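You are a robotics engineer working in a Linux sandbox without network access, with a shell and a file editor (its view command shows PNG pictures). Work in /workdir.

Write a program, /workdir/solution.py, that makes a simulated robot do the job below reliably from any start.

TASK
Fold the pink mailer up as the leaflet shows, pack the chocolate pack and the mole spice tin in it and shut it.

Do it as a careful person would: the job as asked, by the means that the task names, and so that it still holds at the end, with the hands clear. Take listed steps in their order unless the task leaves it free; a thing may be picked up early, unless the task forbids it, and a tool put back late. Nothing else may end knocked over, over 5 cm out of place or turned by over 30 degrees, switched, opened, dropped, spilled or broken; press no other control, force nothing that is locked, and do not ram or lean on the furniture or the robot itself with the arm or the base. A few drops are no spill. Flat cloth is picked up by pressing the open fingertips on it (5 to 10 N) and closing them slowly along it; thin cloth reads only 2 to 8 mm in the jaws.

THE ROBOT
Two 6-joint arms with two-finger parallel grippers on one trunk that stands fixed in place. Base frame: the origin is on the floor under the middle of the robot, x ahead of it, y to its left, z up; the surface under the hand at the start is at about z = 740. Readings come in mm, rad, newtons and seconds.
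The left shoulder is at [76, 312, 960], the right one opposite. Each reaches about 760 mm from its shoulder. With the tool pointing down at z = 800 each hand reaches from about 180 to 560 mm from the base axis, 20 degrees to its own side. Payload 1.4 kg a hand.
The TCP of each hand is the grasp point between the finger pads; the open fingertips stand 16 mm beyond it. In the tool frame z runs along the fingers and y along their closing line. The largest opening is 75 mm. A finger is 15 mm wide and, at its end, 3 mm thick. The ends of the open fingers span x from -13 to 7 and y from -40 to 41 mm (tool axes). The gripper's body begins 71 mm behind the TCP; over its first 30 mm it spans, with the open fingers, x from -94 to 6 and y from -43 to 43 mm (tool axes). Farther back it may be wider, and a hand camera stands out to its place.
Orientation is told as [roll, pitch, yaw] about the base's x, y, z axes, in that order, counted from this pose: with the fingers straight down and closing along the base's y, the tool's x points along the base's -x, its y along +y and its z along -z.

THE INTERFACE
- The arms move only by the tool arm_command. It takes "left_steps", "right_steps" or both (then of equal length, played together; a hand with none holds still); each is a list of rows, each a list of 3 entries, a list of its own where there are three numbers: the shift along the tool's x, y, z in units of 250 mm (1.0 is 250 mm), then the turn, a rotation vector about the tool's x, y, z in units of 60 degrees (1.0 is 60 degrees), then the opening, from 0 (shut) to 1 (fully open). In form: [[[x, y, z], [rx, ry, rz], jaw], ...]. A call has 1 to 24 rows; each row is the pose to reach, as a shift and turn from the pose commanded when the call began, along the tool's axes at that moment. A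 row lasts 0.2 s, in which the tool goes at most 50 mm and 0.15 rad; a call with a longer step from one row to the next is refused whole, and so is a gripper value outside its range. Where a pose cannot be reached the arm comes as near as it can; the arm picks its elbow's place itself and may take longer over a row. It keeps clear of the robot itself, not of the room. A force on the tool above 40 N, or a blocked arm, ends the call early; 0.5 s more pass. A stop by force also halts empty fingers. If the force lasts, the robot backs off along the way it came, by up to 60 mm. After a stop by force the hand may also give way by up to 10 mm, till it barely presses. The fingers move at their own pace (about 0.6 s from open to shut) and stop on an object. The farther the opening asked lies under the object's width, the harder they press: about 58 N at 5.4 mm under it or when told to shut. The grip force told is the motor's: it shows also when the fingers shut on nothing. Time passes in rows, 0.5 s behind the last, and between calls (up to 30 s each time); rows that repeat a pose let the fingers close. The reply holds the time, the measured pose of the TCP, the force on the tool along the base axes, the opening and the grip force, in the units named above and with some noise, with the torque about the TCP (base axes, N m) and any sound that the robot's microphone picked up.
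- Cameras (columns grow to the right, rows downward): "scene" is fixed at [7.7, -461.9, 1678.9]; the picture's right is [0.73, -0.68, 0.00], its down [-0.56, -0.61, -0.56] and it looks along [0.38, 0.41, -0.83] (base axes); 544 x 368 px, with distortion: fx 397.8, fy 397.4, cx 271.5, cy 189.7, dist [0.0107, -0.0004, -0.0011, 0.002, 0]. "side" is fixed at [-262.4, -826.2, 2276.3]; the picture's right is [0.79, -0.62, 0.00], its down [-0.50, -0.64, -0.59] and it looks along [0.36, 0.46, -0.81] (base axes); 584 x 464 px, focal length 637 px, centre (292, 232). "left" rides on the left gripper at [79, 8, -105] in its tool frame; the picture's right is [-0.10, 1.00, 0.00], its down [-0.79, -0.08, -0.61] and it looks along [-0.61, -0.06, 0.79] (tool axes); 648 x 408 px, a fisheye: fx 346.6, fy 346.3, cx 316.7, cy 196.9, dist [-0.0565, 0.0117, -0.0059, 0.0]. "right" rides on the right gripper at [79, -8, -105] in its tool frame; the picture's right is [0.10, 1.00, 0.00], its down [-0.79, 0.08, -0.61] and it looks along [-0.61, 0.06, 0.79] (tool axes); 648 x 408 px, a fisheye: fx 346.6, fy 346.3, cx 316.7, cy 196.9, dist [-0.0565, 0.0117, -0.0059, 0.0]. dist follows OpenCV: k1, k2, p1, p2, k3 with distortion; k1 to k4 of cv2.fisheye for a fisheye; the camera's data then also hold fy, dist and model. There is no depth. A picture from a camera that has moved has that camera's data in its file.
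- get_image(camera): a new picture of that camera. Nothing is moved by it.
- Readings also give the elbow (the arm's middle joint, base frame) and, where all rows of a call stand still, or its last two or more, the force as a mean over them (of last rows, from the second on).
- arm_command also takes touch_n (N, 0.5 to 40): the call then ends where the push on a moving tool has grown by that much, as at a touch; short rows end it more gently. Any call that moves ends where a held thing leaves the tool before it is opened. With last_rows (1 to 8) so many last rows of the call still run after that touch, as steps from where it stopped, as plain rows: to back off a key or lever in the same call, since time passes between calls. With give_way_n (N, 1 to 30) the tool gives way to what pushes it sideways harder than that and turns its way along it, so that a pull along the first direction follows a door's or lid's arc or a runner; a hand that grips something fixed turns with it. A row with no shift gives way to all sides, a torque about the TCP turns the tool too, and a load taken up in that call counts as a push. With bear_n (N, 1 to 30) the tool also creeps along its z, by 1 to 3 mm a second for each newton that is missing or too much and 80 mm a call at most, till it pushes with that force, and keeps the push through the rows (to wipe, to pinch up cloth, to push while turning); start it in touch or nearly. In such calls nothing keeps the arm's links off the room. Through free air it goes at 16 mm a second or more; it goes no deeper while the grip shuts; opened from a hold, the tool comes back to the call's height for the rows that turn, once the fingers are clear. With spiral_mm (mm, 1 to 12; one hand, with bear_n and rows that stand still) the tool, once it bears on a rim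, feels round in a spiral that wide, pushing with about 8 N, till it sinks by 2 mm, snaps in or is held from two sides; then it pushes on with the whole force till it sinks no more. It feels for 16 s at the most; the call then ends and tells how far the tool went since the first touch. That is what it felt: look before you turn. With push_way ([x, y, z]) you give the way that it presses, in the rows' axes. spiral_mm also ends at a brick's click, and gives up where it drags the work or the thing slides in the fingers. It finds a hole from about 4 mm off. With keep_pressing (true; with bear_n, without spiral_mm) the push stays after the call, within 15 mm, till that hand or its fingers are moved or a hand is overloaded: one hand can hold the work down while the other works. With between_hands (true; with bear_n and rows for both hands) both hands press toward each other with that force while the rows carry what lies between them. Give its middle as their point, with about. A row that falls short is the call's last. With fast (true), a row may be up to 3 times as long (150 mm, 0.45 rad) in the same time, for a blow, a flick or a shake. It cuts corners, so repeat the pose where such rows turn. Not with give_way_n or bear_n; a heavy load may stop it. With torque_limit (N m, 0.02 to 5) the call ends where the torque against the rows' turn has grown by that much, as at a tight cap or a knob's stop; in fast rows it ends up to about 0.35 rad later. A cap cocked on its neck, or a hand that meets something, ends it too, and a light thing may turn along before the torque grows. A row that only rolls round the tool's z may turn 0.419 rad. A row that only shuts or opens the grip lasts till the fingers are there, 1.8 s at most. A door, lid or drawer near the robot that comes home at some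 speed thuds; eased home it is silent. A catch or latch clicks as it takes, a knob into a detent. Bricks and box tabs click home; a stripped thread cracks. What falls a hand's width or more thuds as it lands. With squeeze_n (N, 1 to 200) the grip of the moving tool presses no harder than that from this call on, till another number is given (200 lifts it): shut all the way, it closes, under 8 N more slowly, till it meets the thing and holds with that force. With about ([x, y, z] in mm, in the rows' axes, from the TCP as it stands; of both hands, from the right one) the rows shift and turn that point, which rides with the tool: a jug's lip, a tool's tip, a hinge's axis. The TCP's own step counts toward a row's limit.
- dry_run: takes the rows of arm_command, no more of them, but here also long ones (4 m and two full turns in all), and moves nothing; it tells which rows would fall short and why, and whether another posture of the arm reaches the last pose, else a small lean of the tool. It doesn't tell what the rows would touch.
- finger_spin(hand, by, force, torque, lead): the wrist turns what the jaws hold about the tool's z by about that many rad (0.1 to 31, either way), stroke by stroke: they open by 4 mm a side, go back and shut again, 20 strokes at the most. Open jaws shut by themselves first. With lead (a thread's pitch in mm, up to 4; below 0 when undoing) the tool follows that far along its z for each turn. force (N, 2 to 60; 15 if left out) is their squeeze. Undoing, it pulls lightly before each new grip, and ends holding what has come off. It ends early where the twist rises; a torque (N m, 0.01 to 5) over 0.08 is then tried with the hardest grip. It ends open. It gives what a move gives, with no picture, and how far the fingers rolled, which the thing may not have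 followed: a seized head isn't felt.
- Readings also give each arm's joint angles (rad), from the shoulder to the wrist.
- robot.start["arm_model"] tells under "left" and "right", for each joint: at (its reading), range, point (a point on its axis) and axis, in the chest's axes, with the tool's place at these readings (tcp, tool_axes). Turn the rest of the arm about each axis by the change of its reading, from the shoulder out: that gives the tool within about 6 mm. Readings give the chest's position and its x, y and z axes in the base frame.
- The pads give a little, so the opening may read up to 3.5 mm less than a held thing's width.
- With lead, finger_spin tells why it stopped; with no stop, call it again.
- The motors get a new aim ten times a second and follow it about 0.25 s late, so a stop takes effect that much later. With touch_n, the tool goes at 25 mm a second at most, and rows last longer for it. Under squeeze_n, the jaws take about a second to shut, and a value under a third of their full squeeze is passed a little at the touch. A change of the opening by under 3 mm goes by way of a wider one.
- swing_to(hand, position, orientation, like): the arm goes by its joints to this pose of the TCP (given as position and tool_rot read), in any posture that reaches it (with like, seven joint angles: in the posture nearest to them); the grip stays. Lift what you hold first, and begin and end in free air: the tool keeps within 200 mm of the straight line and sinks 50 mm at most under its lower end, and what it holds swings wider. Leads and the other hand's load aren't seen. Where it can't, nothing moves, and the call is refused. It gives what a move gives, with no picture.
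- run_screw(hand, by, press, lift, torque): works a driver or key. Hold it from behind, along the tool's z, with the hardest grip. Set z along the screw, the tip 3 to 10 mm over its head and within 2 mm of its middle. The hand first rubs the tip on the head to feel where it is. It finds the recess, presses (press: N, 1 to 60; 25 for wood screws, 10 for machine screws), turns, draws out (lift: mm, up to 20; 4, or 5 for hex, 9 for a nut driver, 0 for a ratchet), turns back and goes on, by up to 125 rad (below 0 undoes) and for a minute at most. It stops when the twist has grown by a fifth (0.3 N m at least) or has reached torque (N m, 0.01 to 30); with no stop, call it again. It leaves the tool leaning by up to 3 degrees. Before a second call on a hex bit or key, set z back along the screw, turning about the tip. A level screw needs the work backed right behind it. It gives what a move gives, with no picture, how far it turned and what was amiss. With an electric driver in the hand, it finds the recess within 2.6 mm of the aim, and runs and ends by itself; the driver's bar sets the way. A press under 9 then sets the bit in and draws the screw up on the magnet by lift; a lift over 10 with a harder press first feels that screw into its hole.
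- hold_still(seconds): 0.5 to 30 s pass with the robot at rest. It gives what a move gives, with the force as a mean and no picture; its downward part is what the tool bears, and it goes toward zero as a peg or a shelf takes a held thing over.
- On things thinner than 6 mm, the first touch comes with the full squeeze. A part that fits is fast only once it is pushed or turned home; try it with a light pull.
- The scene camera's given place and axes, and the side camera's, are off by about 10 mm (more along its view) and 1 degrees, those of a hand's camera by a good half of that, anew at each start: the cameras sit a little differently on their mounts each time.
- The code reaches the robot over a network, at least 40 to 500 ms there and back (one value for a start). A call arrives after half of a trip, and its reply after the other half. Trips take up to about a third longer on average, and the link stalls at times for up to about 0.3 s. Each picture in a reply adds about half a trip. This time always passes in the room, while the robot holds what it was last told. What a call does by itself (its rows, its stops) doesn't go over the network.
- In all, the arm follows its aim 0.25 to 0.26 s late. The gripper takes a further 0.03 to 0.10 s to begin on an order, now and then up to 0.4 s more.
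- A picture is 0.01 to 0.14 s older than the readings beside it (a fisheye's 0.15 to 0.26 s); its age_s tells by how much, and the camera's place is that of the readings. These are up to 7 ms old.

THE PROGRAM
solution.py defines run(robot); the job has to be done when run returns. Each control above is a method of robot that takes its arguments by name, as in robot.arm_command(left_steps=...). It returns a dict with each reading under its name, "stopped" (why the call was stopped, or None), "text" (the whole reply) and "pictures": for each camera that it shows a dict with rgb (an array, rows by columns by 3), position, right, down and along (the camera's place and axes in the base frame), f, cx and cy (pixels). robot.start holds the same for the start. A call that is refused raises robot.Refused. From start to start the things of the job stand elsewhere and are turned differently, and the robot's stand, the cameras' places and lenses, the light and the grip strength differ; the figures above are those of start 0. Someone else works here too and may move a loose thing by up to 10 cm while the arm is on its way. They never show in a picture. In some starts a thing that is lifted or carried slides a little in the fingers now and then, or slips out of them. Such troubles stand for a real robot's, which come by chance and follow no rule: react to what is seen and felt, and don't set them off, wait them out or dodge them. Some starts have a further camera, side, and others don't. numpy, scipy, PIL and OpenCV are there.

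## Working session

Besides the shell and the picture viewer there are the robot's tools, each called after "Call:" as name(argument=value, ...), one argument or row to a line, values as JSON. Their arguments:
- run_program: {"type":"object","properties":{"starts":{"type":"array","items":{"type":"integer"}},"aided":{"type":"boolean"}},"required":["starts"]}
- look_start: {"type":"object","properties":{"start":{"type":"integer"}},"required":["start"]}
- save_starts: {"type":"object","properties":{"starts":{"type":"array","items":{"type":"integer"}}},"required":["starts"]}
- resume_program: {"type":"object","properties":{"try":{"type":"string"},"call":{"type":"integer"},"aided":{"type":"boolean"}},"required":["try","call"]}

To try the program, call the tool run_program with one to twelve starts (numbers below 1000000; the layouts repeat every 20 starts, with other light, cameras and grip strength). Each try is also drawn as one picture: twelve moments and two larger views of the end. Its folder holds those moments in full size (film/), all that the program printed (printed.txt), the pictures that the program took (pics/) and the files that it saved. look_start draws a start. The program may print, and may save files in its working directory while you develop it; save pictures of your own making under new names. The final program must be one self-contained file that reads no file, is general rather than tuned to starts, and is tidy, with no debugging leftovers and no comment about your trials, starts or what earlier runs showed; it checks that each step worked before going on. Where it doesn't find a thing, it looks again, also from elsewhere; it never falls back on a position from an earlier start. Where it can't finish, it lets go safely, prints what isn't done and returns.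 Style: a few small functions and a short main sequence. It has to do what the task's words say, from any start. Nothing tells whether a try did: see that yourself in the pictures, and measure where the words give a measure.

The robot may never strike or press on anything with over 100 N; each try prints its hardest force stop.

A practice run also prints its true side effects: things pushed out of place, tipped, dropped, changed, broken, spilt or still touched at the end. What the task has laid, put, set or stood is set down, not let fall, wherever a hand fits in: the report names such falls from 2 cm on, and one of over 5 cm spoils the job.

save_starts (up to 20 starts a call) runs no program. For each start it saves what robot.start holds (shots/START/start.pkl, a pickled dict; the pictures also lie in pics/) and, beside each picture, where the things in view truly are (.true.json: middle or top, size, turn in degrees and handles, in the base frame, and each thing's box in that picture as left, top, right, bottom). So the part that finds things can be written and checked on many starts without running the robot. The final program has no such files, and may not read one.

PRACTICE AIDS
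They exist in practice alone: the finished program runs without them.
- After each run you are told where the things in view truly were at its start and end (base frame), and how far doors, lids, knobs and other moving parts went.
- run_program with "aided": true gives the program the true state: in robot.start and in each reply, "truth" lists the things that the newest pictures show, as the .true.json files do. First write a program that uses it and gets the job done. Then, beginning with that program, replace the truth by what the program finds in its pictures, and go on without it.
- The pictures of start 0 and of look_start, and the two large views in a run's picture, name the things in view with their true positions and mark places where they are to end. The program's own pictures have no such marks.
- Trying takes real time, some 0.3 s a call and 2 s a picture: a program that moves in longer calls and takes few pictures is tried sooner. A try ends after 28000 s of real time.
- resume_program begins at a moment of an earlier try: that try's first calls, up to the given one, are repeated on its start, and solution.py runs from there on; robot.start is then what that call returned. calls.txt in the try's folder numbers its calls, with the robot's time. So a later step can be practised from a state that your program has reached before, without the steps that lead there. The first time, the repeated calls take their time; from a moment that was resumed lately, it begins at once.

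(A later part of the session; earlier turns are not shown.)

```bash
cd /workdir; ls; wc -l src/*.py
```

```text
__pycache__
build.sh
dev
last.sh
mont.py
pics
prog.py
runs
shots
solution.py
src
start0
sum.sh
  330 src/a_core.py
  321 src/b_vision.py
  218 src/c_cell.py
  113 src/d_moves.py
  228 src/e_folds.py
  116 src/f_things.py
  101 src/z_main.py
 1427 total
```

```bash
cd /workdir; cat sum.sh; ./sum.sh 068 'SETBACK|END|FIN |TOUCH|REFUSED|Trace|Error' 260
```

```text
#!/bin/bash
# sum.sh RUN [pattern]: the key lines of each start's log
for d in /workdir/runs/$1*; do echo "### $(basename $d)"; grep -E "${2:-MARK|SEE|CHEAT|SETBACK|END|FIN|TOUCH|REFUSED|click}" $d/out.txt | sed -E 's/ real=[0-9]+ cpu=[0-9]+$//; s/cpu=[0-9.]+ at/at/' | awk '/^MARK/{printf "%s", substr($0,6); next}{print}' | cut -c1-${3:-190}; done
### 068_start0
  TOUCH left 4.2,4.2,2.9,2.2,1.4,1.4,1.3,1.1,0.9
  TOUCH right 3.7,3.6,2.6,2.4,2.3,2.0,1.9,1.6,1.6
FIN t=561 real=473 cpu=17 clock=01:59:48
### 068_start12
SETBACK stopped in row 19 (left hand): the force on the tool passed its limit at 40 N (the readings are from after the stop); the commanded pose is now the measured one ['<lambda>', 'drag', 'play']
  TOUCH left 4.7,4.7,4.6,4.4,4.0,4.0,3.9,3.6,3.6
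  TOUCH right 4.2,4.2,3.8,3.1,2.2,1.7,1.0,0.6,0.3
SETBACK stopped in row 6 (right hand): the force on the tool passed its limit at 40 N (the readings are from after the stop); the commanded pose is now the measured one ['<lambda>', 'start_back_wall', 'slide_under', 'go', 'play']
SETBACK stopped in row 3 (right hand): the force on the tool passed its limit at 40 N (the readings are from after the stop); the commanded pose is now the measured one ['<lambda>', 'fold_front_wall', 'fold', 'go', 'play']
SETBACK stopped in row 7 (right hand): the force on the tool passed its limit at 40 N (the readings are from after the stop); the commanded pose is now the measured one ['<lambda>', 'fold_ears', 'fold_ear', 'go', 'play']
SETBACK stopped in row 8 (right hand): the force on the tool passed its limit at 40 N (the readings are from after the stop); the commanded pose is now the measured one ['<lambda>', 'fold_ears', 'fold_ear', 'go', 'play']
SETBACK stopped in row 8 (right hand): the force on the tool passed its limit at 40 N (the readings are from after the stop); the commanded pose is now the measured one ['<lambda>', 'fold_ears', 'fold_ear', 'go', 'play']
SETBACK stopped in row 7 (left hand): the force on the tool passed its limit at 40 N (the readings are from after the stop); the commanded pose is now the measured one ['<lambda>', 'fold_ears', 'fold_ear', 'go', 'play']
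SETBACK stopped in row 8 (right hand): the force on the tool passed its limit at 40 N (the readings are from after the stop); the commanded pose is now the measured one ['<lambda>', 'fold_ears', 'fold_ear', 'go', 'play']
END Unfinished('could not fold the right ears in') ['body:12', 'fold_all_ears:1388', 'ensure:1366']
FIN t=920 real=786 cpu=31 clock=02:05:05
### 068_start15
END Unfinished('the mailer could not be brought into place') ['body:12', 'prepare:1374', 'make_room:1353']
FIN t=180 real=162 cpu=10 clock=01:54:42
### 068_start2
  TOUCH left 4.2,3.0,2.8,2.6,2.6,2.4,2.3,2.3,1.9
  TOUCH right 4.4,4.1,4.2,4.0,3.9,3.9,3.8,3.4,3.3
SETBACK a pose is out of reach ['<lambda>', 'fold_ears', 'fold_ear', 'to', 'joints_for']
SETBACK a pose is out of reach ['<lambda>', 'fold_ears', 'fold_ear', 'to', 'joints_for']
SETBACK a pose is out of reach ['<lambda>', 'fold_ears', 'fold_ear', 'to', 'joints_for']
SETBACK a pose is out of reach ['<lambda>', 'fold_ears', 'fold_ear', 'to', 'joints_for']
END Unfinished('could not fold the left ears in') ['body:12', 'fold_all_ears:1388', 'ensure:1366']
FIN t=457 real=412 cpu=20 clock=01:58:44
### 068_start3
  TOUCH left 4.6,3.4,1.9,1.9,0.8,0.7,0.8,0.5,0.4
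  TOUCH right 3.8,3.3,3.3,3.1,2.9,3.0,2.9,2.7,2.4
SETBACK stopped in row 3 (right hand): the force on the tool passed its limit at 40 N (the readings are from after the stop); the commanded pose is now the measured one ['<lambda>', 'fold_front_wall', 'fold', 'go', 'play']
SETBACK stopped in row 3 (right hand): the force on the tool passed its limit at 40 N (the readings are from after the stop); the commanded pose is now the measured one ['<lambda>', 'fold_front_wall', 'swing_front_wall', 'fold', 'go']
SETBACK a pose is out of reach ['<lambda>', 'fold_ears', 'fold_ear', 'to', 'joints_for']
SETBACK a pose is out of reach ['<lambda>', 'fold_ears', 'fold_ear', 'to', 'joints_for']
SETBACK a pose is out of reach ['<lambda>', 'fold_ears', 'fold_ear', 'to', 'joints_for']
SETBACK a pose is out of reach ['<lambda>', 'fold_ears', 'fold_ear', 'to', 'joints_for']
END Unfinished('could not fold the left ears in') ['body:12', 'fold_all_ears:1388', 'ensure:1366']
FIN t=542 real=475 cpu=24 clock=02:00:13
### 068_start5
  TOUCH left 3.2,1.8,1.4,1.4,1.3,1.0,1.0,0.6,0.4
  TOUCH right 4.4,2.8,2.7,2.5,2.6,2.2,2.1,2.0,1.8
SETBACK a pose is out of reach ['<lambda>', 'fold_ears', 'fold_ear', 'to', 'joints_for']
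SETBACK a pose is out of reach ['<lambda>', 'fold_ears', 'fold_ear', 'to', 'joints_for']
SETBACK a pose is out of reach ['<lambda>', 'fold_ears', 'fold_ear', 'to', 'joints_for']
SETBACK a pose is out of reach ['<lambda>', 'fold_ears', 'fold_ear', 'to', 'joints_for']
END Unfinished('could not fold the left ears in') ['body:12', 'fold_all_ears:1388', 'ensure:1366']
FIN t=392 real=350 cpu=17 clock=01:58:10
```

```bash
cd /workdir; cat src/a_core.py
```

```text
"""Folds the pink mailer, packs the chocolate pack and the spice tin in it and shuts it.

Lengths are in mm, angles in degrees, forces in N. Moves are given in the box's frame: u runs
from the front wall to the lid, v to the left, z up from the table. The hand cameras first
calibrate the arms on the flat blank; after every step they measure the box's place and folds.
"""
import re
from collections import namedtuple

import cv2
import numpy as np
from numpy.linalg import inv, norm
from scipy.ndimage import map_coordinates
from scipy.optimize import least_squares
from scipy.spatial.transform import Rotation

U, V, Z = np.eye(3)
NONE = np.zeros(3)
TABLE = 740.0
CARD = 3.0


class Setback(Exception):
    """A move or a look went wrong; the step may be tried again."""


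class Unfinished(Exception):
    """A step could not be done."""


# ---------------------------------------------------------------- geometry

def vec(*values):
    return np.array(values, float)


def cos(angle):
    return np.cos(np.radians(angle))


def sin(angle):
    return np.sin(np.radians(angle))


def unit(v):
    return v / (norm(v, axis=-1, keepdims=True) + 1e-9)


def rot(turn):
    return cv2.Rodrigues(np.radians(turn))[0]


def turn_of(R):
    return np.degrees(cv2.Rodrigues(R)[0].ravel())


def frame(p, R):
    pose = np.eye(4)
    pose[:3, :3], pose[:3, 3] = R, p
    return pose


def shifted(x):
    return frame(x[:3], rot(x[3:]))


def shift_between(a, b):
    d = inv(a) @ b
    return np.r_[d[:3, 3], turn_of(d[:3, :3])]


def hinged(point, axis, angle):
    R = rot(axis * angle)
    return frame(point - R @ point, R)


def on_table(place):
    return frame((*place[:2], TABLE), rot(place[2] * Z))


def carried(pose, points):
    return points @ pose[:3, :3].T + pose[:3, 3]


FINGERS_DOWN = np.diag([-1.0, 1, -1])


def tool(heading, lean, roll=90, forward=0):
    """Fingers that lean from straight down toward a heading, and then toward +u by forward.
    They close sideways at roll 0 and one above the other at roll 90."""
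    return rot(-forward * V) @ rot(heading * Z) @ rot(-lean * V) @ rot(roll * Z) @ FINGERS_DOWN


# ---------------------------------------------------------------- arms

JOINTS = [0, 1, 3, 4, 5, 6]
STIFFNESS = np.radians([200, 300, 400, 30, 20, 10])  # N m a degree
FLEX = vec(0, 0.05, 0, 0.75, 0.6, 0)  # degrees a N m that the readings do not show
MASSES = vec(0, 1.5, 1, 0.45, 0.4, 0.7)
ERROR_SPREAD = np.repeat([1.5, 8, 1.5, 2.5, 1], [6, 3, 3, 3, 3])  # joints, base, tool
TIP = vec(3, 0, 17)


def read_pose(reply, name):
    roll, pitch, yaw = np.degrees(reply[name + "_tool_rot"])
    R = rot(yaw * Z) @ rot(pitch * V) @ rot(roll * U) @ FINGERS_DOWN
    return frame(reply[name + "_position"], R)


def told_camera(data):
    axes = np.transpose([data["right"], data["down"], data["along"]])
    return frame(data["position"], rot(turn_of(axes)))


class Arm:
    """An arm's kinematics as it is read, and the errors that lie between that and the truth."""

    def __init__(self, start, name):
        model, chest = start["arm_model"][name], vec(*start["chest position"])
        at, limits, points, axes = (np.array(model[key])[JOINTS] for key in ("at", "range", "point", "axis"))
        self.home, self.limits = np.degrees(at), np.degrees(limits).T
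        self.points, self.axes = points + chest, unit(axes)
        R = FINGERS_DOWN @ rot(turn_of(FINGERS_DOWN @ np.transpose(model["tool_axes"])))
        self.home_pose = frame(chest + model["tcp"], R)
        self.told_mount = inv(read_pose(start, name)) @ told_camera(start["pictures"][name])
        self.mount = self.told_mount
        self.errors = np.zeros(18)

    def chain(self, q):
        """The tool's pose, and a point and the direction of every joint's axis."""
        pose, points, axes = np.eye(4), [], []
        for point, axis, angle in zip(self.points, self.axes, q - self.home):
            points.append(carried(pose, point))
            axes.append(pose[:3, :3] @ axis)
            pose = pose @ hinged(point, axis, angle)
        return pose @ self.home_pose, np.array(points), np.array(axes)

    def solve(self, pose, q):
        for _ in range(40):
            now, points, axes = self.chain(q)
            miss = np.r_[(pose - now)[:3, 3] / 200, np.radians(turn_of(pose[:3, :3] @ now[:3, :3].T))]
            if norm(miss) < 1e-4:
                return q
            J = np.c_[np.cross(axes, now[:3, 3] - points) / 200, axes].T
            step = np.linalg.solve(J.T @ J + 1e-4 * np.eye(6), J.T @ miss)
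            q = q + np.degrees(step) * min(1, 0.4 / np.abs(step).max())
        raise Setback("a pose is out of reach")

    def sag(self, q):
        pose, p, axes = self.chain(q)
        centres = np.array([p[0], (p[1] + p[2]) / 2, (p[2] + p[3]) / 2, p[4], p[5], carried(pose, vec(-44, 0, -110))])
        moments = [MASSES[j:] @ (centres[j:] - p[j]) for j in range(6)]
        return FLEX * 9.81e-3 * (np.cross(moments, -Z) * axes).sum(1)

    def error_frames(self, errors):
        pivot = frame(self.points[0], np.eye(3))
        return pivot @ shifted(errors[6:12]) @ inv(pivot), shifted(errors[12:])

    def true_pose(self, q, errors=None, sag=None):
        errors = self.errors if errors is None else errors
        base, end = self.error_frames(errors)
        return base @ self.chain(q + errors[:6] + (self.sag(q) if sag is None else sag))[0] @ end

    def joints_for(self, pose, near):
        """The readings at which the tool truly stands at the pose."""
        base, end = self.error_frames(self.errors)
        q = self.solve(inv(base) @ pose @ inv(end), near + self.errors[:6]) - self.errors[:6]
        return q - self.sag(q - self.sag(q))

    def margin(self, q):
        return min((q - self.limits[0]).min(), (self.limits[1] - q).min())

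    def lead_for(self, q, point, push):
        """How far the soft joints' aims must lead for a point of the tool to push like that."""
        pose, points, axes = self.chain(q)
        return np.cross(axes, carried(pose, point) - points) @ push / 1000 / STIFFNESS


Row = namedtuple("Row", "q jaw push point")
Aim = namedtuple("Aim", "p R jaw push")


class Hand:
    """A hand whose fingertip is steered in the box's frame. For the right hand that frame is
    mirrored, so that the same numbers serve both sides."""

    def __init__(self, cell, name):
        self.cell, self.name = cell, name
        self.arm = Arm(cell.reply, name)
        self.mirror = np.diag([1.0, 1 if name == "left" else -1, 1, 1])
        self.sent = None  # the joint aims and the opening that were last commanded
        self.stay()

    def stay(self):
        """Drops all plans and corrections, and aims at where the hand is."""
        self.rows = []
        self.last = Row(self.joints(), np.clip(self.opening(), 0, 75), NONE, TIP)
        self.sent_trim = self.loosen().trim

    def halt(self):
        """Like stay, but keeps the grip."""
        jaw = self.last.jaw
        self.stay()
        self.last = self.last._replace(jaw=jaw)

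    def loosen(self):
        self.bias = NONE
        self.finger = 0  # the fingertip that is steered: +1, -1, or 0 for their middle
        self.share = 0  # the part of the other hand's level push that this hand holds against
        return self.relax()

    @property
    def other(self):
        return self.cell.right if self is self.cell.left else self.cell.left

    def opening(self):
        return self.cell.reply[self.name + "_opening"]

    def joints(self, pose=None):
        reply = self.cell.reply
        pose = read_pose(reply, self.name) if pose is None else pose
        return self.arm.solve(pose, np.degrees(reply[self.name + "_joint angles"])[JOINTS])

    def box_frame(self):
        return on_table(self.cell.box.place) @ self.mirror

    def placed(self, place, p, R):
        """A pose that is given from another place on the table, in the box's frame."""
        pose = inv(self.box_frame()) @ on_table(place) @ self.mirror
        return carried(pose, vec(*p)), pose[:3, :3] @ R

    def tip(self, jaw):
        return TIP + self.finger * jaw / 2 * V

    def local(self, q, jaw):
        pose = inv(self.box_frame()) @ self.arm.true_pose(q) @ self.mirror
        return carried(pose, self.tip(jaw)), pose[:3, :3]

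    def joints_for(self, p, R, jaw, near):
        return self.arm.joints_for(self.box_frame() @ frame(p - R @ self.tip(jaw), R) @ self.mirror, near)

    def at(self):
        return self.local(self.joints(), self.opening())[0]

    def aim(self):
        p, R = self.local(self.last.q, self.last.jaw)
        return Aim(p - self.bias, R, self.last.jaw, self.last.push @ self.box_frame()[:3, :3])

    def to(self, p=None, R=None, jaw=None, push=None, step=35, turn=7):
        """Plans a straight move in rows of at most step mm and turn degrees. The fingertip then
        pushes with push; what is left out stays as it is."""
        a = self.aim()
        b = Aim(*(old if new is None else np.array(new, float) for old, new in zip(a, (p, R, jaw, push))))
        swivel, effort = turn_of(a.R.T @ b.R), norm(b.push - a.push)
        count = int(max(norm(b.p - a.p) / step, norm(swivel) / turn + effort / 14, effort / 5)) + 1
        for t in np.linspace(0, 1, count + 1)[1:]:
            jaw = a.jaw + t * (b.jaw - a.jaw)
            q = self.joints_for(a.p + t * (b.p - a.p) + self.bias, a.R @ rot(t * swivel), jaw, self.last.q)
            if self.arm.margin(q) < -8:
                raise Setback("a pose is out of reach")
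            push = self.box_frame()[:3, :3] @ (a.push + t * (b.push - a.push))
            self.last = Row(q, jaw, push, self.mirror[:3, :3] @ self.tip(jaw))
            self.rows.append(self.last)
        return self

    def glide(self, p, R, jaw):
        """Plans a move through free air in which the joints turn evenly."""
        start, q = self.last, self.joints_for(vec(*p), R, jaw, self.arm.home)
        for t in np.linspace(0, 1, int(np.abs(q - start.q).max() / 5) + 2)[1:]:
            self.last = Row(start.q + t * (q - start.q), start.jaw + t * (jaw - start.jaw), NONE, TIP)
            self.rows.append(self.last)
        return self

    def by(self, shift, **options):
        return self.to(self.aim().p + shift, **options)

    def aside(self):
        return self.to(*self.placed((340, 0, 0), (-20, 290, 190), tool(-90, 10)), jaw=0)

    def wait(self, rows):
        self.rows += [self.last] * rows
        return self

    def go(self, chunk=None, **options):
        """Runs the planned moves; with chunk, so many rows at a time, correcting in between."""
        rows, self.rows = self.rows, []
        for i in range(0, len(rows), chunk or len(rows)):
            self.rows = rows[i:i + (chunk or len(rows))]
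            self.last = self.rows[-1]
            self.cell.play(**options)
            if chunk:
                self.correct()
        return self

    def correct(self):
        """Leans the joints' aims against whatever keeps them from their goal."""
        most = vec(12, 12, 9, 3, 3, 1.5) / STIFFNESS
        self.trim = np.clip(self.trim + 0.7 * (self.last.q - self.joints()), -most, most)

    def relax(self):
        self.trim = np.zeros(6)
        return self

    def settle(self, p, within, step=3):
        """Goes to p in free air, against the joints' friction."""
        self.to(p, step=step).go()
        for _ in range(4):
            miss = p - self.at()
            miss *= np.abs(miss) > within
            if not miss.any():
                break
            self.bias = self.bias + np.clip(miss, -4, 4)
            self.to(p).go()
        return self

    def commands(self, rows, others):
        """The joint aims and openings that make the rows come true."""
        for i, (row, other) in enumerate(zip(rows, others)):
            push = row.push - self.share * other.push * vec(1, 1, 0)
            trim = self.sent_trim + (self.trim - self.sent_trim) * min(1, (i + 1) / min(len(rows), 3))
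            q = row.q + self.arm.lead_for(row.q, row.point, push) + trim
            yield np.r_[np.clip(q, self.arm.limits[0] + 1.5, self.arm.limits[1] - 1.5), row.jaw]
        self.sent_trim = self.trim

    def shift(self, a, b):
        return shift_between(self.arm.chain(a[:6])[0], self.arm.chain(b[:6])[0])

    def step_to(self, command):
        d = self.shift(self.sent, command)
        return [list(d[:3] / 250), list(d[3:] / 60), float(np.clip(command[6] / 75, 0, 1))]
```

```bash
cd /workdir; cat src/c_cell.py src/d_moves.py
```

```text
# ---------------------------------------------------------------- the robot and what it knows

RESTS = [((-70, 140, 130), tool(-90, 25)), ((-70, 200, 210), tool(-80, 20, 60)), ((-40, 110, 250), tool(-90, 10))]


class Cell:
    """The two hands, and the mailer as it was last seen."""

    def __init__(self, robot):
        self.robot, self.reply = robot, robot.start
        self.box = flat_box((340, 0, 0))
        self.hands = self.left, self.right = Hand(self, "left"), Hand(self, "right")
        self.sightings, self.blank_places = [], []
        self.pictures = []
        self.things = {}  # where the things to be packed were last seen on the table
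        self.clicks = 0
        self.lose_command()

    def call(self, control, **arguments):
        try:
            reply = getattr(self.robot, control)(**arguments)
        except self.robot.Refused as why:
            raise Setback(why) from why
        if "left_position" in reply:
            self.reply = reply
        self.clicks += "click" in reply["text"]
        return reply

    def lose_command(self):
        """After a stop the commanded poses are about the measured ones."""
        self.command_known = False
        for hand in self.hands:
            hand.sent = np.r_[hand.joints(), hand.last.jaw]

    def restate_command(self):
        for hand in self.hands:
            pose = hand.arm.chain(hand.sent[:6])[0]
            angles = Rotation.from_matrix(pose[:3, :3] @ FINGERS_DOWN).as_euler("xyz")
            self.call("swing_to", hand=hand.name, position=list(pose[:3, 3]), orientation=list(angles),
                      like=self.reply[hand.name + "_joint angles"])
        self.command_known = True

    def spaced(self, commands):
        """The commands, with rows put in wherever a step would be too long."""
        rows = [np.array([hand.sent for hand in self.hands])]
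        for command in commands:
            steps = [hand.shift(a, b) for hand, a, b in zip(self.hands, rows[-1], command)]
            count = int(max(max(norm(step[:3]) / 46, norm(step[3:]) / 8) for step in steps)) + 1
            rows += list(np.linspace(rows[-1], command, count + 1)[1:])
        return rows[1:]

    def play(self, **options):
        """Runs the planned rows of both hands together."""
        count = max(len(hand.rows) for hand in self.hands)
        rows = {hand: hand.rows + [hand.last] * (count - len(hand.rows)) for hand in self.hands}
        commands = list(zip(*(list(hand.commands(rows[hand], rows[hand.other])) for hand in self.hands)))
        for hand in self.hands:
            hand.rows = []
        for _ in range(count // 8 + 8):
            commands = self.spaced(commands)
            if not commands:
                return
            batch = commands[:24]
            steps = {hand.name + "_steps": [hand.step_to(row[i]) for row in batch] for i, hand in enumerate(self.hands)}
            reply = self.call("arm_command", **steps, **options)
            for hand, command in zip(self.hands, batch[-1]):
                hand.sent = command
            if not reply["stopped"] and "out of reach" not in reply["text"]:
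                commands = commands[24:]
                continue
            self.lose_command()
            let_slip = re.search(r"stopped in row (\d+).*left the tool", reply["text"])  # also when card gives way
            if not let_slip:
                raise Setback(reply["stopped"] or "a pose is out of reach")
            commands = commands[int(let_slip[1]) - 1:]
        raise Setback("the move was stopped again and again")

    def dwell(self, seconds):
        self.call("hold_still", seconds=seconds)

    def rest(self, viewpoint=0):
        """Both hands go to where their cameras see the box."""
        place = np.clip(self.box.place, (330, -60, -8), (450, 60, 8))
        for hand in self.hands:
            hand.loosen().to(*hand.placed(place, *RESTS[viewpoint]), jaw=0, push=NONE).wait(1)
        self.play()
        if not self.command_known:
            self.restate_command()

    def back_off(self):
        """Both hands let go and draw out along their fingers."""
        for hand in self.hands:
            hand.stay()
        for hand in sorted(self.hands, key=lambda hand: -hand.at()[2]):
            for _ in range(3):
                try:
                    p, R, jaw, _ = hand.aim()
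                    out = p - np.clip(170 - p[2], 20, 110) * R[:, 2]
                    hand.to(jaw=min(75, jaw + 10 * (jaw > 1))).to(out, step=15).to((*out[:2], max(out[2], 130))).go()
                    break
                except Setback:
                    hand.stay()

    def picture(self, hand):
        return Picture(hand, self.call("get_image", camera=hand.name)["pictures"][hand.name])

    def measure(self, hands, hopes, widest=32):
        """Fits the box to new pictures. Each hope gives creases that may have moved, and where to."""
        self.pictures = [self.picture(hand) for hand in hands]
        names = sorted({name for hope in hopes for name in hope})
        starts = [self.box] + [self.box.folded(hope) for hope in hopes]
        _, box = max((search(self.pictures, start, names, widest) for start in starts), key=lambda found: found[0])
        spread = np.r_[4, 4, 2, 0, np.full(len(PANELS) - 1, 3.0)]
        box, _, quality = refine(self.pictures, box, spread, (0.2, 0.05))
        if quality > 0.5:
            self.box = box
        return quality > 0.5

    def note_things(self):
        for picture in self.pictures:
            for thing in self.things:
                place = find_thing(picture, thing) if picture.hand.name == thing.side else None
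                if place is not None and norm(place[:2] - self.things[thing][:2]) > 12:
                    self.things[thing] = place

    def look(self, *hopes):
        for viewpoint in range(len(RESTS)):
            self.rest(viewpoint)
            if self.measure(self.hands, hopes, 64 if viewpoint else 32):
                return self.note_things()
            hopes += ({name: self.box[name] for name in list(PANELS)[1:]},)
        raise Unfinished("the mailer cannot be made out")


# ---------------------------------------------------------------- calibration on the flat blank

HIGH_VIEWS = [((-20, 150, 230), tool(-90, 0, 0), 0), ((-30, 90, 200), tool(-90, 20), 0),
              ((40, 60, 120), tool(0, 5, 0), 75), ((10, 120, 70), tool(-60, 25, 0), 40), ((-20, 110, 70), tool(0, 0, 35), 20)]
LOW_VIEWS = [(*RESTS[0], 0), ((-10, 20, 60), tool(0, 35, 0), 50), ((60, 10, 80), tool(-90, 30, 60), 0),
             ((30, 130, 60), tool(-90, 58), 75), ((0, 120, 60), tool(-66, 60), 25),
             ((-10, 0, 60), tool(-90, 25, 0), 0), ((0, 140, 70), tool(0, -12, 0), 0)]


def fit_arms(cell):
    """Fits the arms' errors and the blank's places to all sightings; gives each one's miss in mm."""
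    def misses(x):
        errors, places = dict(zip(cell.hands, x[:36].reshape(2, -1))), x[36:].reshape(-1, 3)
        return np.array([shift_between(on_table(places[epoch]) @ camera @ inv(hand.arm.mount),
                                       hand.arm.true_pose(q, errors[hand], sag))
                         for hand, epoch, q, sag, camera in cell.sightings]) * vec(1, 1, 1, 2, 2, 2)

    def costs(x):
        return np.r_[misses(x).ravel(), 0.5 * x[:36] / np.tile(ERROR_SPREAD, 2)]

    x = np.r_[cell.left.arm.errors, cell.right.arm.errors, np.ravel(cell.blank_places)]
    x = least_squares(costs, x, max_nfev=4).x
    cell.left.arm.errors, cell.right.arm.errors = x[:36].reshape(2, -1)
    cell.blank_places = list(x[36:].reshape(-1, 3))
    cell.box = flat_box(cell.blank_places[-1])
    return norm(misses(x), axis=1)


def photograph(cell, views):
    """Each hand in turn takes pictures of the blank while the other keeps out of sight."""
    place, pictures = np.clip(cell.box.place, (335, -80, -10), (360, 80, 10)), []
    for hand in cell.hands:
        hand.other.aside().go()
        for p, R, jaw in views:
            hand.to(*hand.placed(place, p, R), jaw).wait(2).go()
            pictures.append(cell.picture(hand))
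    cell.right.aside().go()
    return pictures


def find_blank(cell):
    for viewpoint in (1, 2, 0):
        cell.rest(viewpoint)
        pictures = [cell.picture(hand) for hand in cell.hands]
        starts = [flat_box((340, y, yaw)) for y in (-80, 140) for yaw in range(-120, 181, 60)]
        _, box = max((search(pictures[::-1], start, [], 64, 16) for start in starts), key=lambda found: found[0])
        if any(sight(picture, box) is not None for picture in pictures):
            cell.box = box
            return
    raise Unfinished("the flat mailer is not to be seen")


def sight(picture, box):
    """The camera's pose in the frame of the flat blank, or None."""
    picture.locate()
    _, box = search([picture], box, [])
    _, (camera,), quality = refine([picture], box, 0 * box.state, (30, 5), (20, 10, 5, 3))
    return inv(on_table(box.place)) @ camera if quality > 0.6 else None


def calibrate(cell, views):
    """Learns where the fingers truly are. It begins anew if the blank is moved meanwhile."""
    known = cell.sightings, cell.blank_places
    for _ in range(3):
        cell.sightings, cell.blank_places = list(known[0]), known[1] + [cell.box.place]
        pictures = photograph(cell, views)
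        for hand in cell.hands:
            own = [picture for picture in pictures if picture.hand is hand]
            if not known[0]:
                hand.arm.mount = fit_mount(own, hand.arm.told_mount)
            for picture in own:
                camera = sight(picture, cell.box)
                if camera is not None:
                    cell.sightings.append((hand, len(known[1]), picture.q, hand.arm.sag(picture.q), camera))
                    if len(cell.sightings) < 10:
                        fit_arms(cell)
        new = [sighting[0] for sighting in cell.sightings[len(known[0]):]]
        if min(map(new.count, cell.hands)) > len(views) / 2 and np.sort(fit_arms(cell))[-2] < 3:
            cell.pictures = pictures
            return
        find_blank(cell)
    raise Unfinished("the arms could not be calibrated on the blank")


# ---------------------------------------------------------------- basic moves

ON_RIM = vec(-15, 85.5, 66), tool(-90, 28)
Key = namedtuple("Key", "angle radius gap heading lean inward jaw", defaults=(0, 0))


def hold(hand, p, R, force, height=70):
    """Presses the shut fingertips on the base at p."""
    p = vec(*p, CARD + 0.5)
    hand.loosen().to(p + height * Z, R, 0).to(p + 9 * Z).to(p, step=3).to(push=-force * Z).go()
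    hand.share = 0.8


def hold_rim(hand):
    """Presses the shut fingertips on top of a side wall, which also seats it."""
    p, R = ON_RIM
    hand.loosen().to(p + 50 * V + 40 * Z, R, 0).to(p + 12 * Z).go()
    hand.settle(p + 5 * Z, (3, 0.8, 1)).to(p, step=3).to(push=-25 * Z).go()
    hand.share = 0.6


def release(hand, z=80):
    p = hand.aim().p
    hand.loosen().to(p, push=NONE).by(8 * Z).to((*p[:2], z), step=25).go()


def drag(cell, goal):
    """Both hands press on the side walls and slide the mailer to a place on the table."""
    start, square, grips = cell.box.place, (0, 0, 0), {}
    turn = (goal[2] - start[2] + 180) % 360 - 180
    goal = vec(*goal[:2], start[2] + np.clip(turn, -45, 45))
    for hand in cell.hands:
        p, R = vec(-8, 122, CARD + 0.5), hand.placed(square, NONE, tool(-90, 30, 0))[1]
        p[0] += np.clip(250 - carried(hand.box_frame(), p)[0], 0, 50)  # keeps the hand off the trunk
        if cell.box[hand.name + " outer"] > 60:
            p, R = ON_RIM
        hand.loosen().to(p + 70 * Z, R, 0).to(p + 9 * Z).to(p, step=3).to(push=-7 * Z)
        grips[hand] = p
    cell.play()
    places = np.linspace(start, goal, int(norm((goal - start) * (1, 1, 2.2)) / 8) + 3)
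    for hand, p in grips.items():
        path = [hand.placed(place, p, np.eye(3))[0] for place in places]
        for a, b in zip(path, path[1:]):
            hand.to(b, push=4.5 * unit(b - a) - 7 * Z)
    cell.play()
    cell.box = Box(np.r_[goal, cell.box.state[3:]])
    for hand in cell.hands:
        hand.to(push=NONE).by(8 * Z).by(15 * V + 50 * Z)
    cell.play()


def springback(angle):
    return np.interp(angle, [0, 25, 46, 82, 129], [0, 24, 29, 45, 58])


class Crease:
    """A fold line through a point. Its panel lies along flat at first and along up at 90 degrees."""

    def __init__(self, at, flat, up, stiffness):
        self.at, self.flat, self.up, self.stiffness = vec(*at), flat, up, stiffness  # N mm a degree

    def way(self, angle):
        return cos(angle) * self.flat + sin(angle) * self.up

    def point(self, angle, radius, gap=0):
        """A point at a radius from the crease and a gap behind the panel."""
        return self.at + radius * self.way(angle) - gap * self.way(angle + 90)


def key_at(keys, angle):
    columns = np.transpose([Key(*key) for key in keys])
    return Key(angle, *(np.interp(angle, columns[0], column) for column in columns[1:]))


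def key_pose(crease, keys, angle):
    key = key_at(keys, angle)
    return crease.point(angle, key.radius, key.gap), tool(key.heading, key.lean)


def fold(hand, crease, keys, angles, rest=0, dwell=4, step=6):
    """A fingertip swings a panel from the first angle to the second, holds it there while the
    crease sets, and lets it spring back up to the third. The keys say how it lies behind the panel."""
    first, top, last = angles
    for angle in np.linspace(first, top, int((top - first) / step) + 2)[1:]:
        key = key_at(keys, angle)
        force = crease.stiffness * np.clip(angle - rest, 0, springback(angle)) / key.radius
        push = (force + 1.5) * crease.way(angle + 90) - force * key.inward * crease.way(angle)
        hand.to(*key_pose(crease, keys, angle), key.jaw, push)
    hand.go(chunk=3)
    hand.cell.dwell(dwell)
    hand.relax()
    for angle in np.linspace(top, last, int((top - last) / 12) + 2)[1:]:
        hand.to(*key_pose(crease, keys, angle), push=push * max(0, 1 - (top - angle) / 40))
    hand.go()


def scoop(hand, R, path):
    """Lifts an edge that lies flat: the lower fingertip slides into it from the side and follows its path."""
    edge, hand.finger = path[0], 1
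    hand.to(edge + 12 * V + 45 * Z, R, 75).to(edge + 12 * V + 7 * Z).go()
    hand.settle(edge + 12 * V + 2 * Z, (2, 1.5, 0.6)).to(edge + 12 * V).to(edge, step=2.5).go()
    for i, p in enumerate(path[1:]):
        hand.to(p, step=2.5 if i < 2 else 6)
    hand.go()


def slide_under(hand, p, R, way):
    """The lower fingertip slides along the table, under a raised ear, to p."""
    hand.finger = 1
    hand.to(p - 75 * way + 8 * Z, R, 75, step=10).go()
    hand.settle(p - 68 * way + 0.3 * Z, (2, 2, 0.5)).to(p - 24 * way, step=8).to(p, step=4).go()
```

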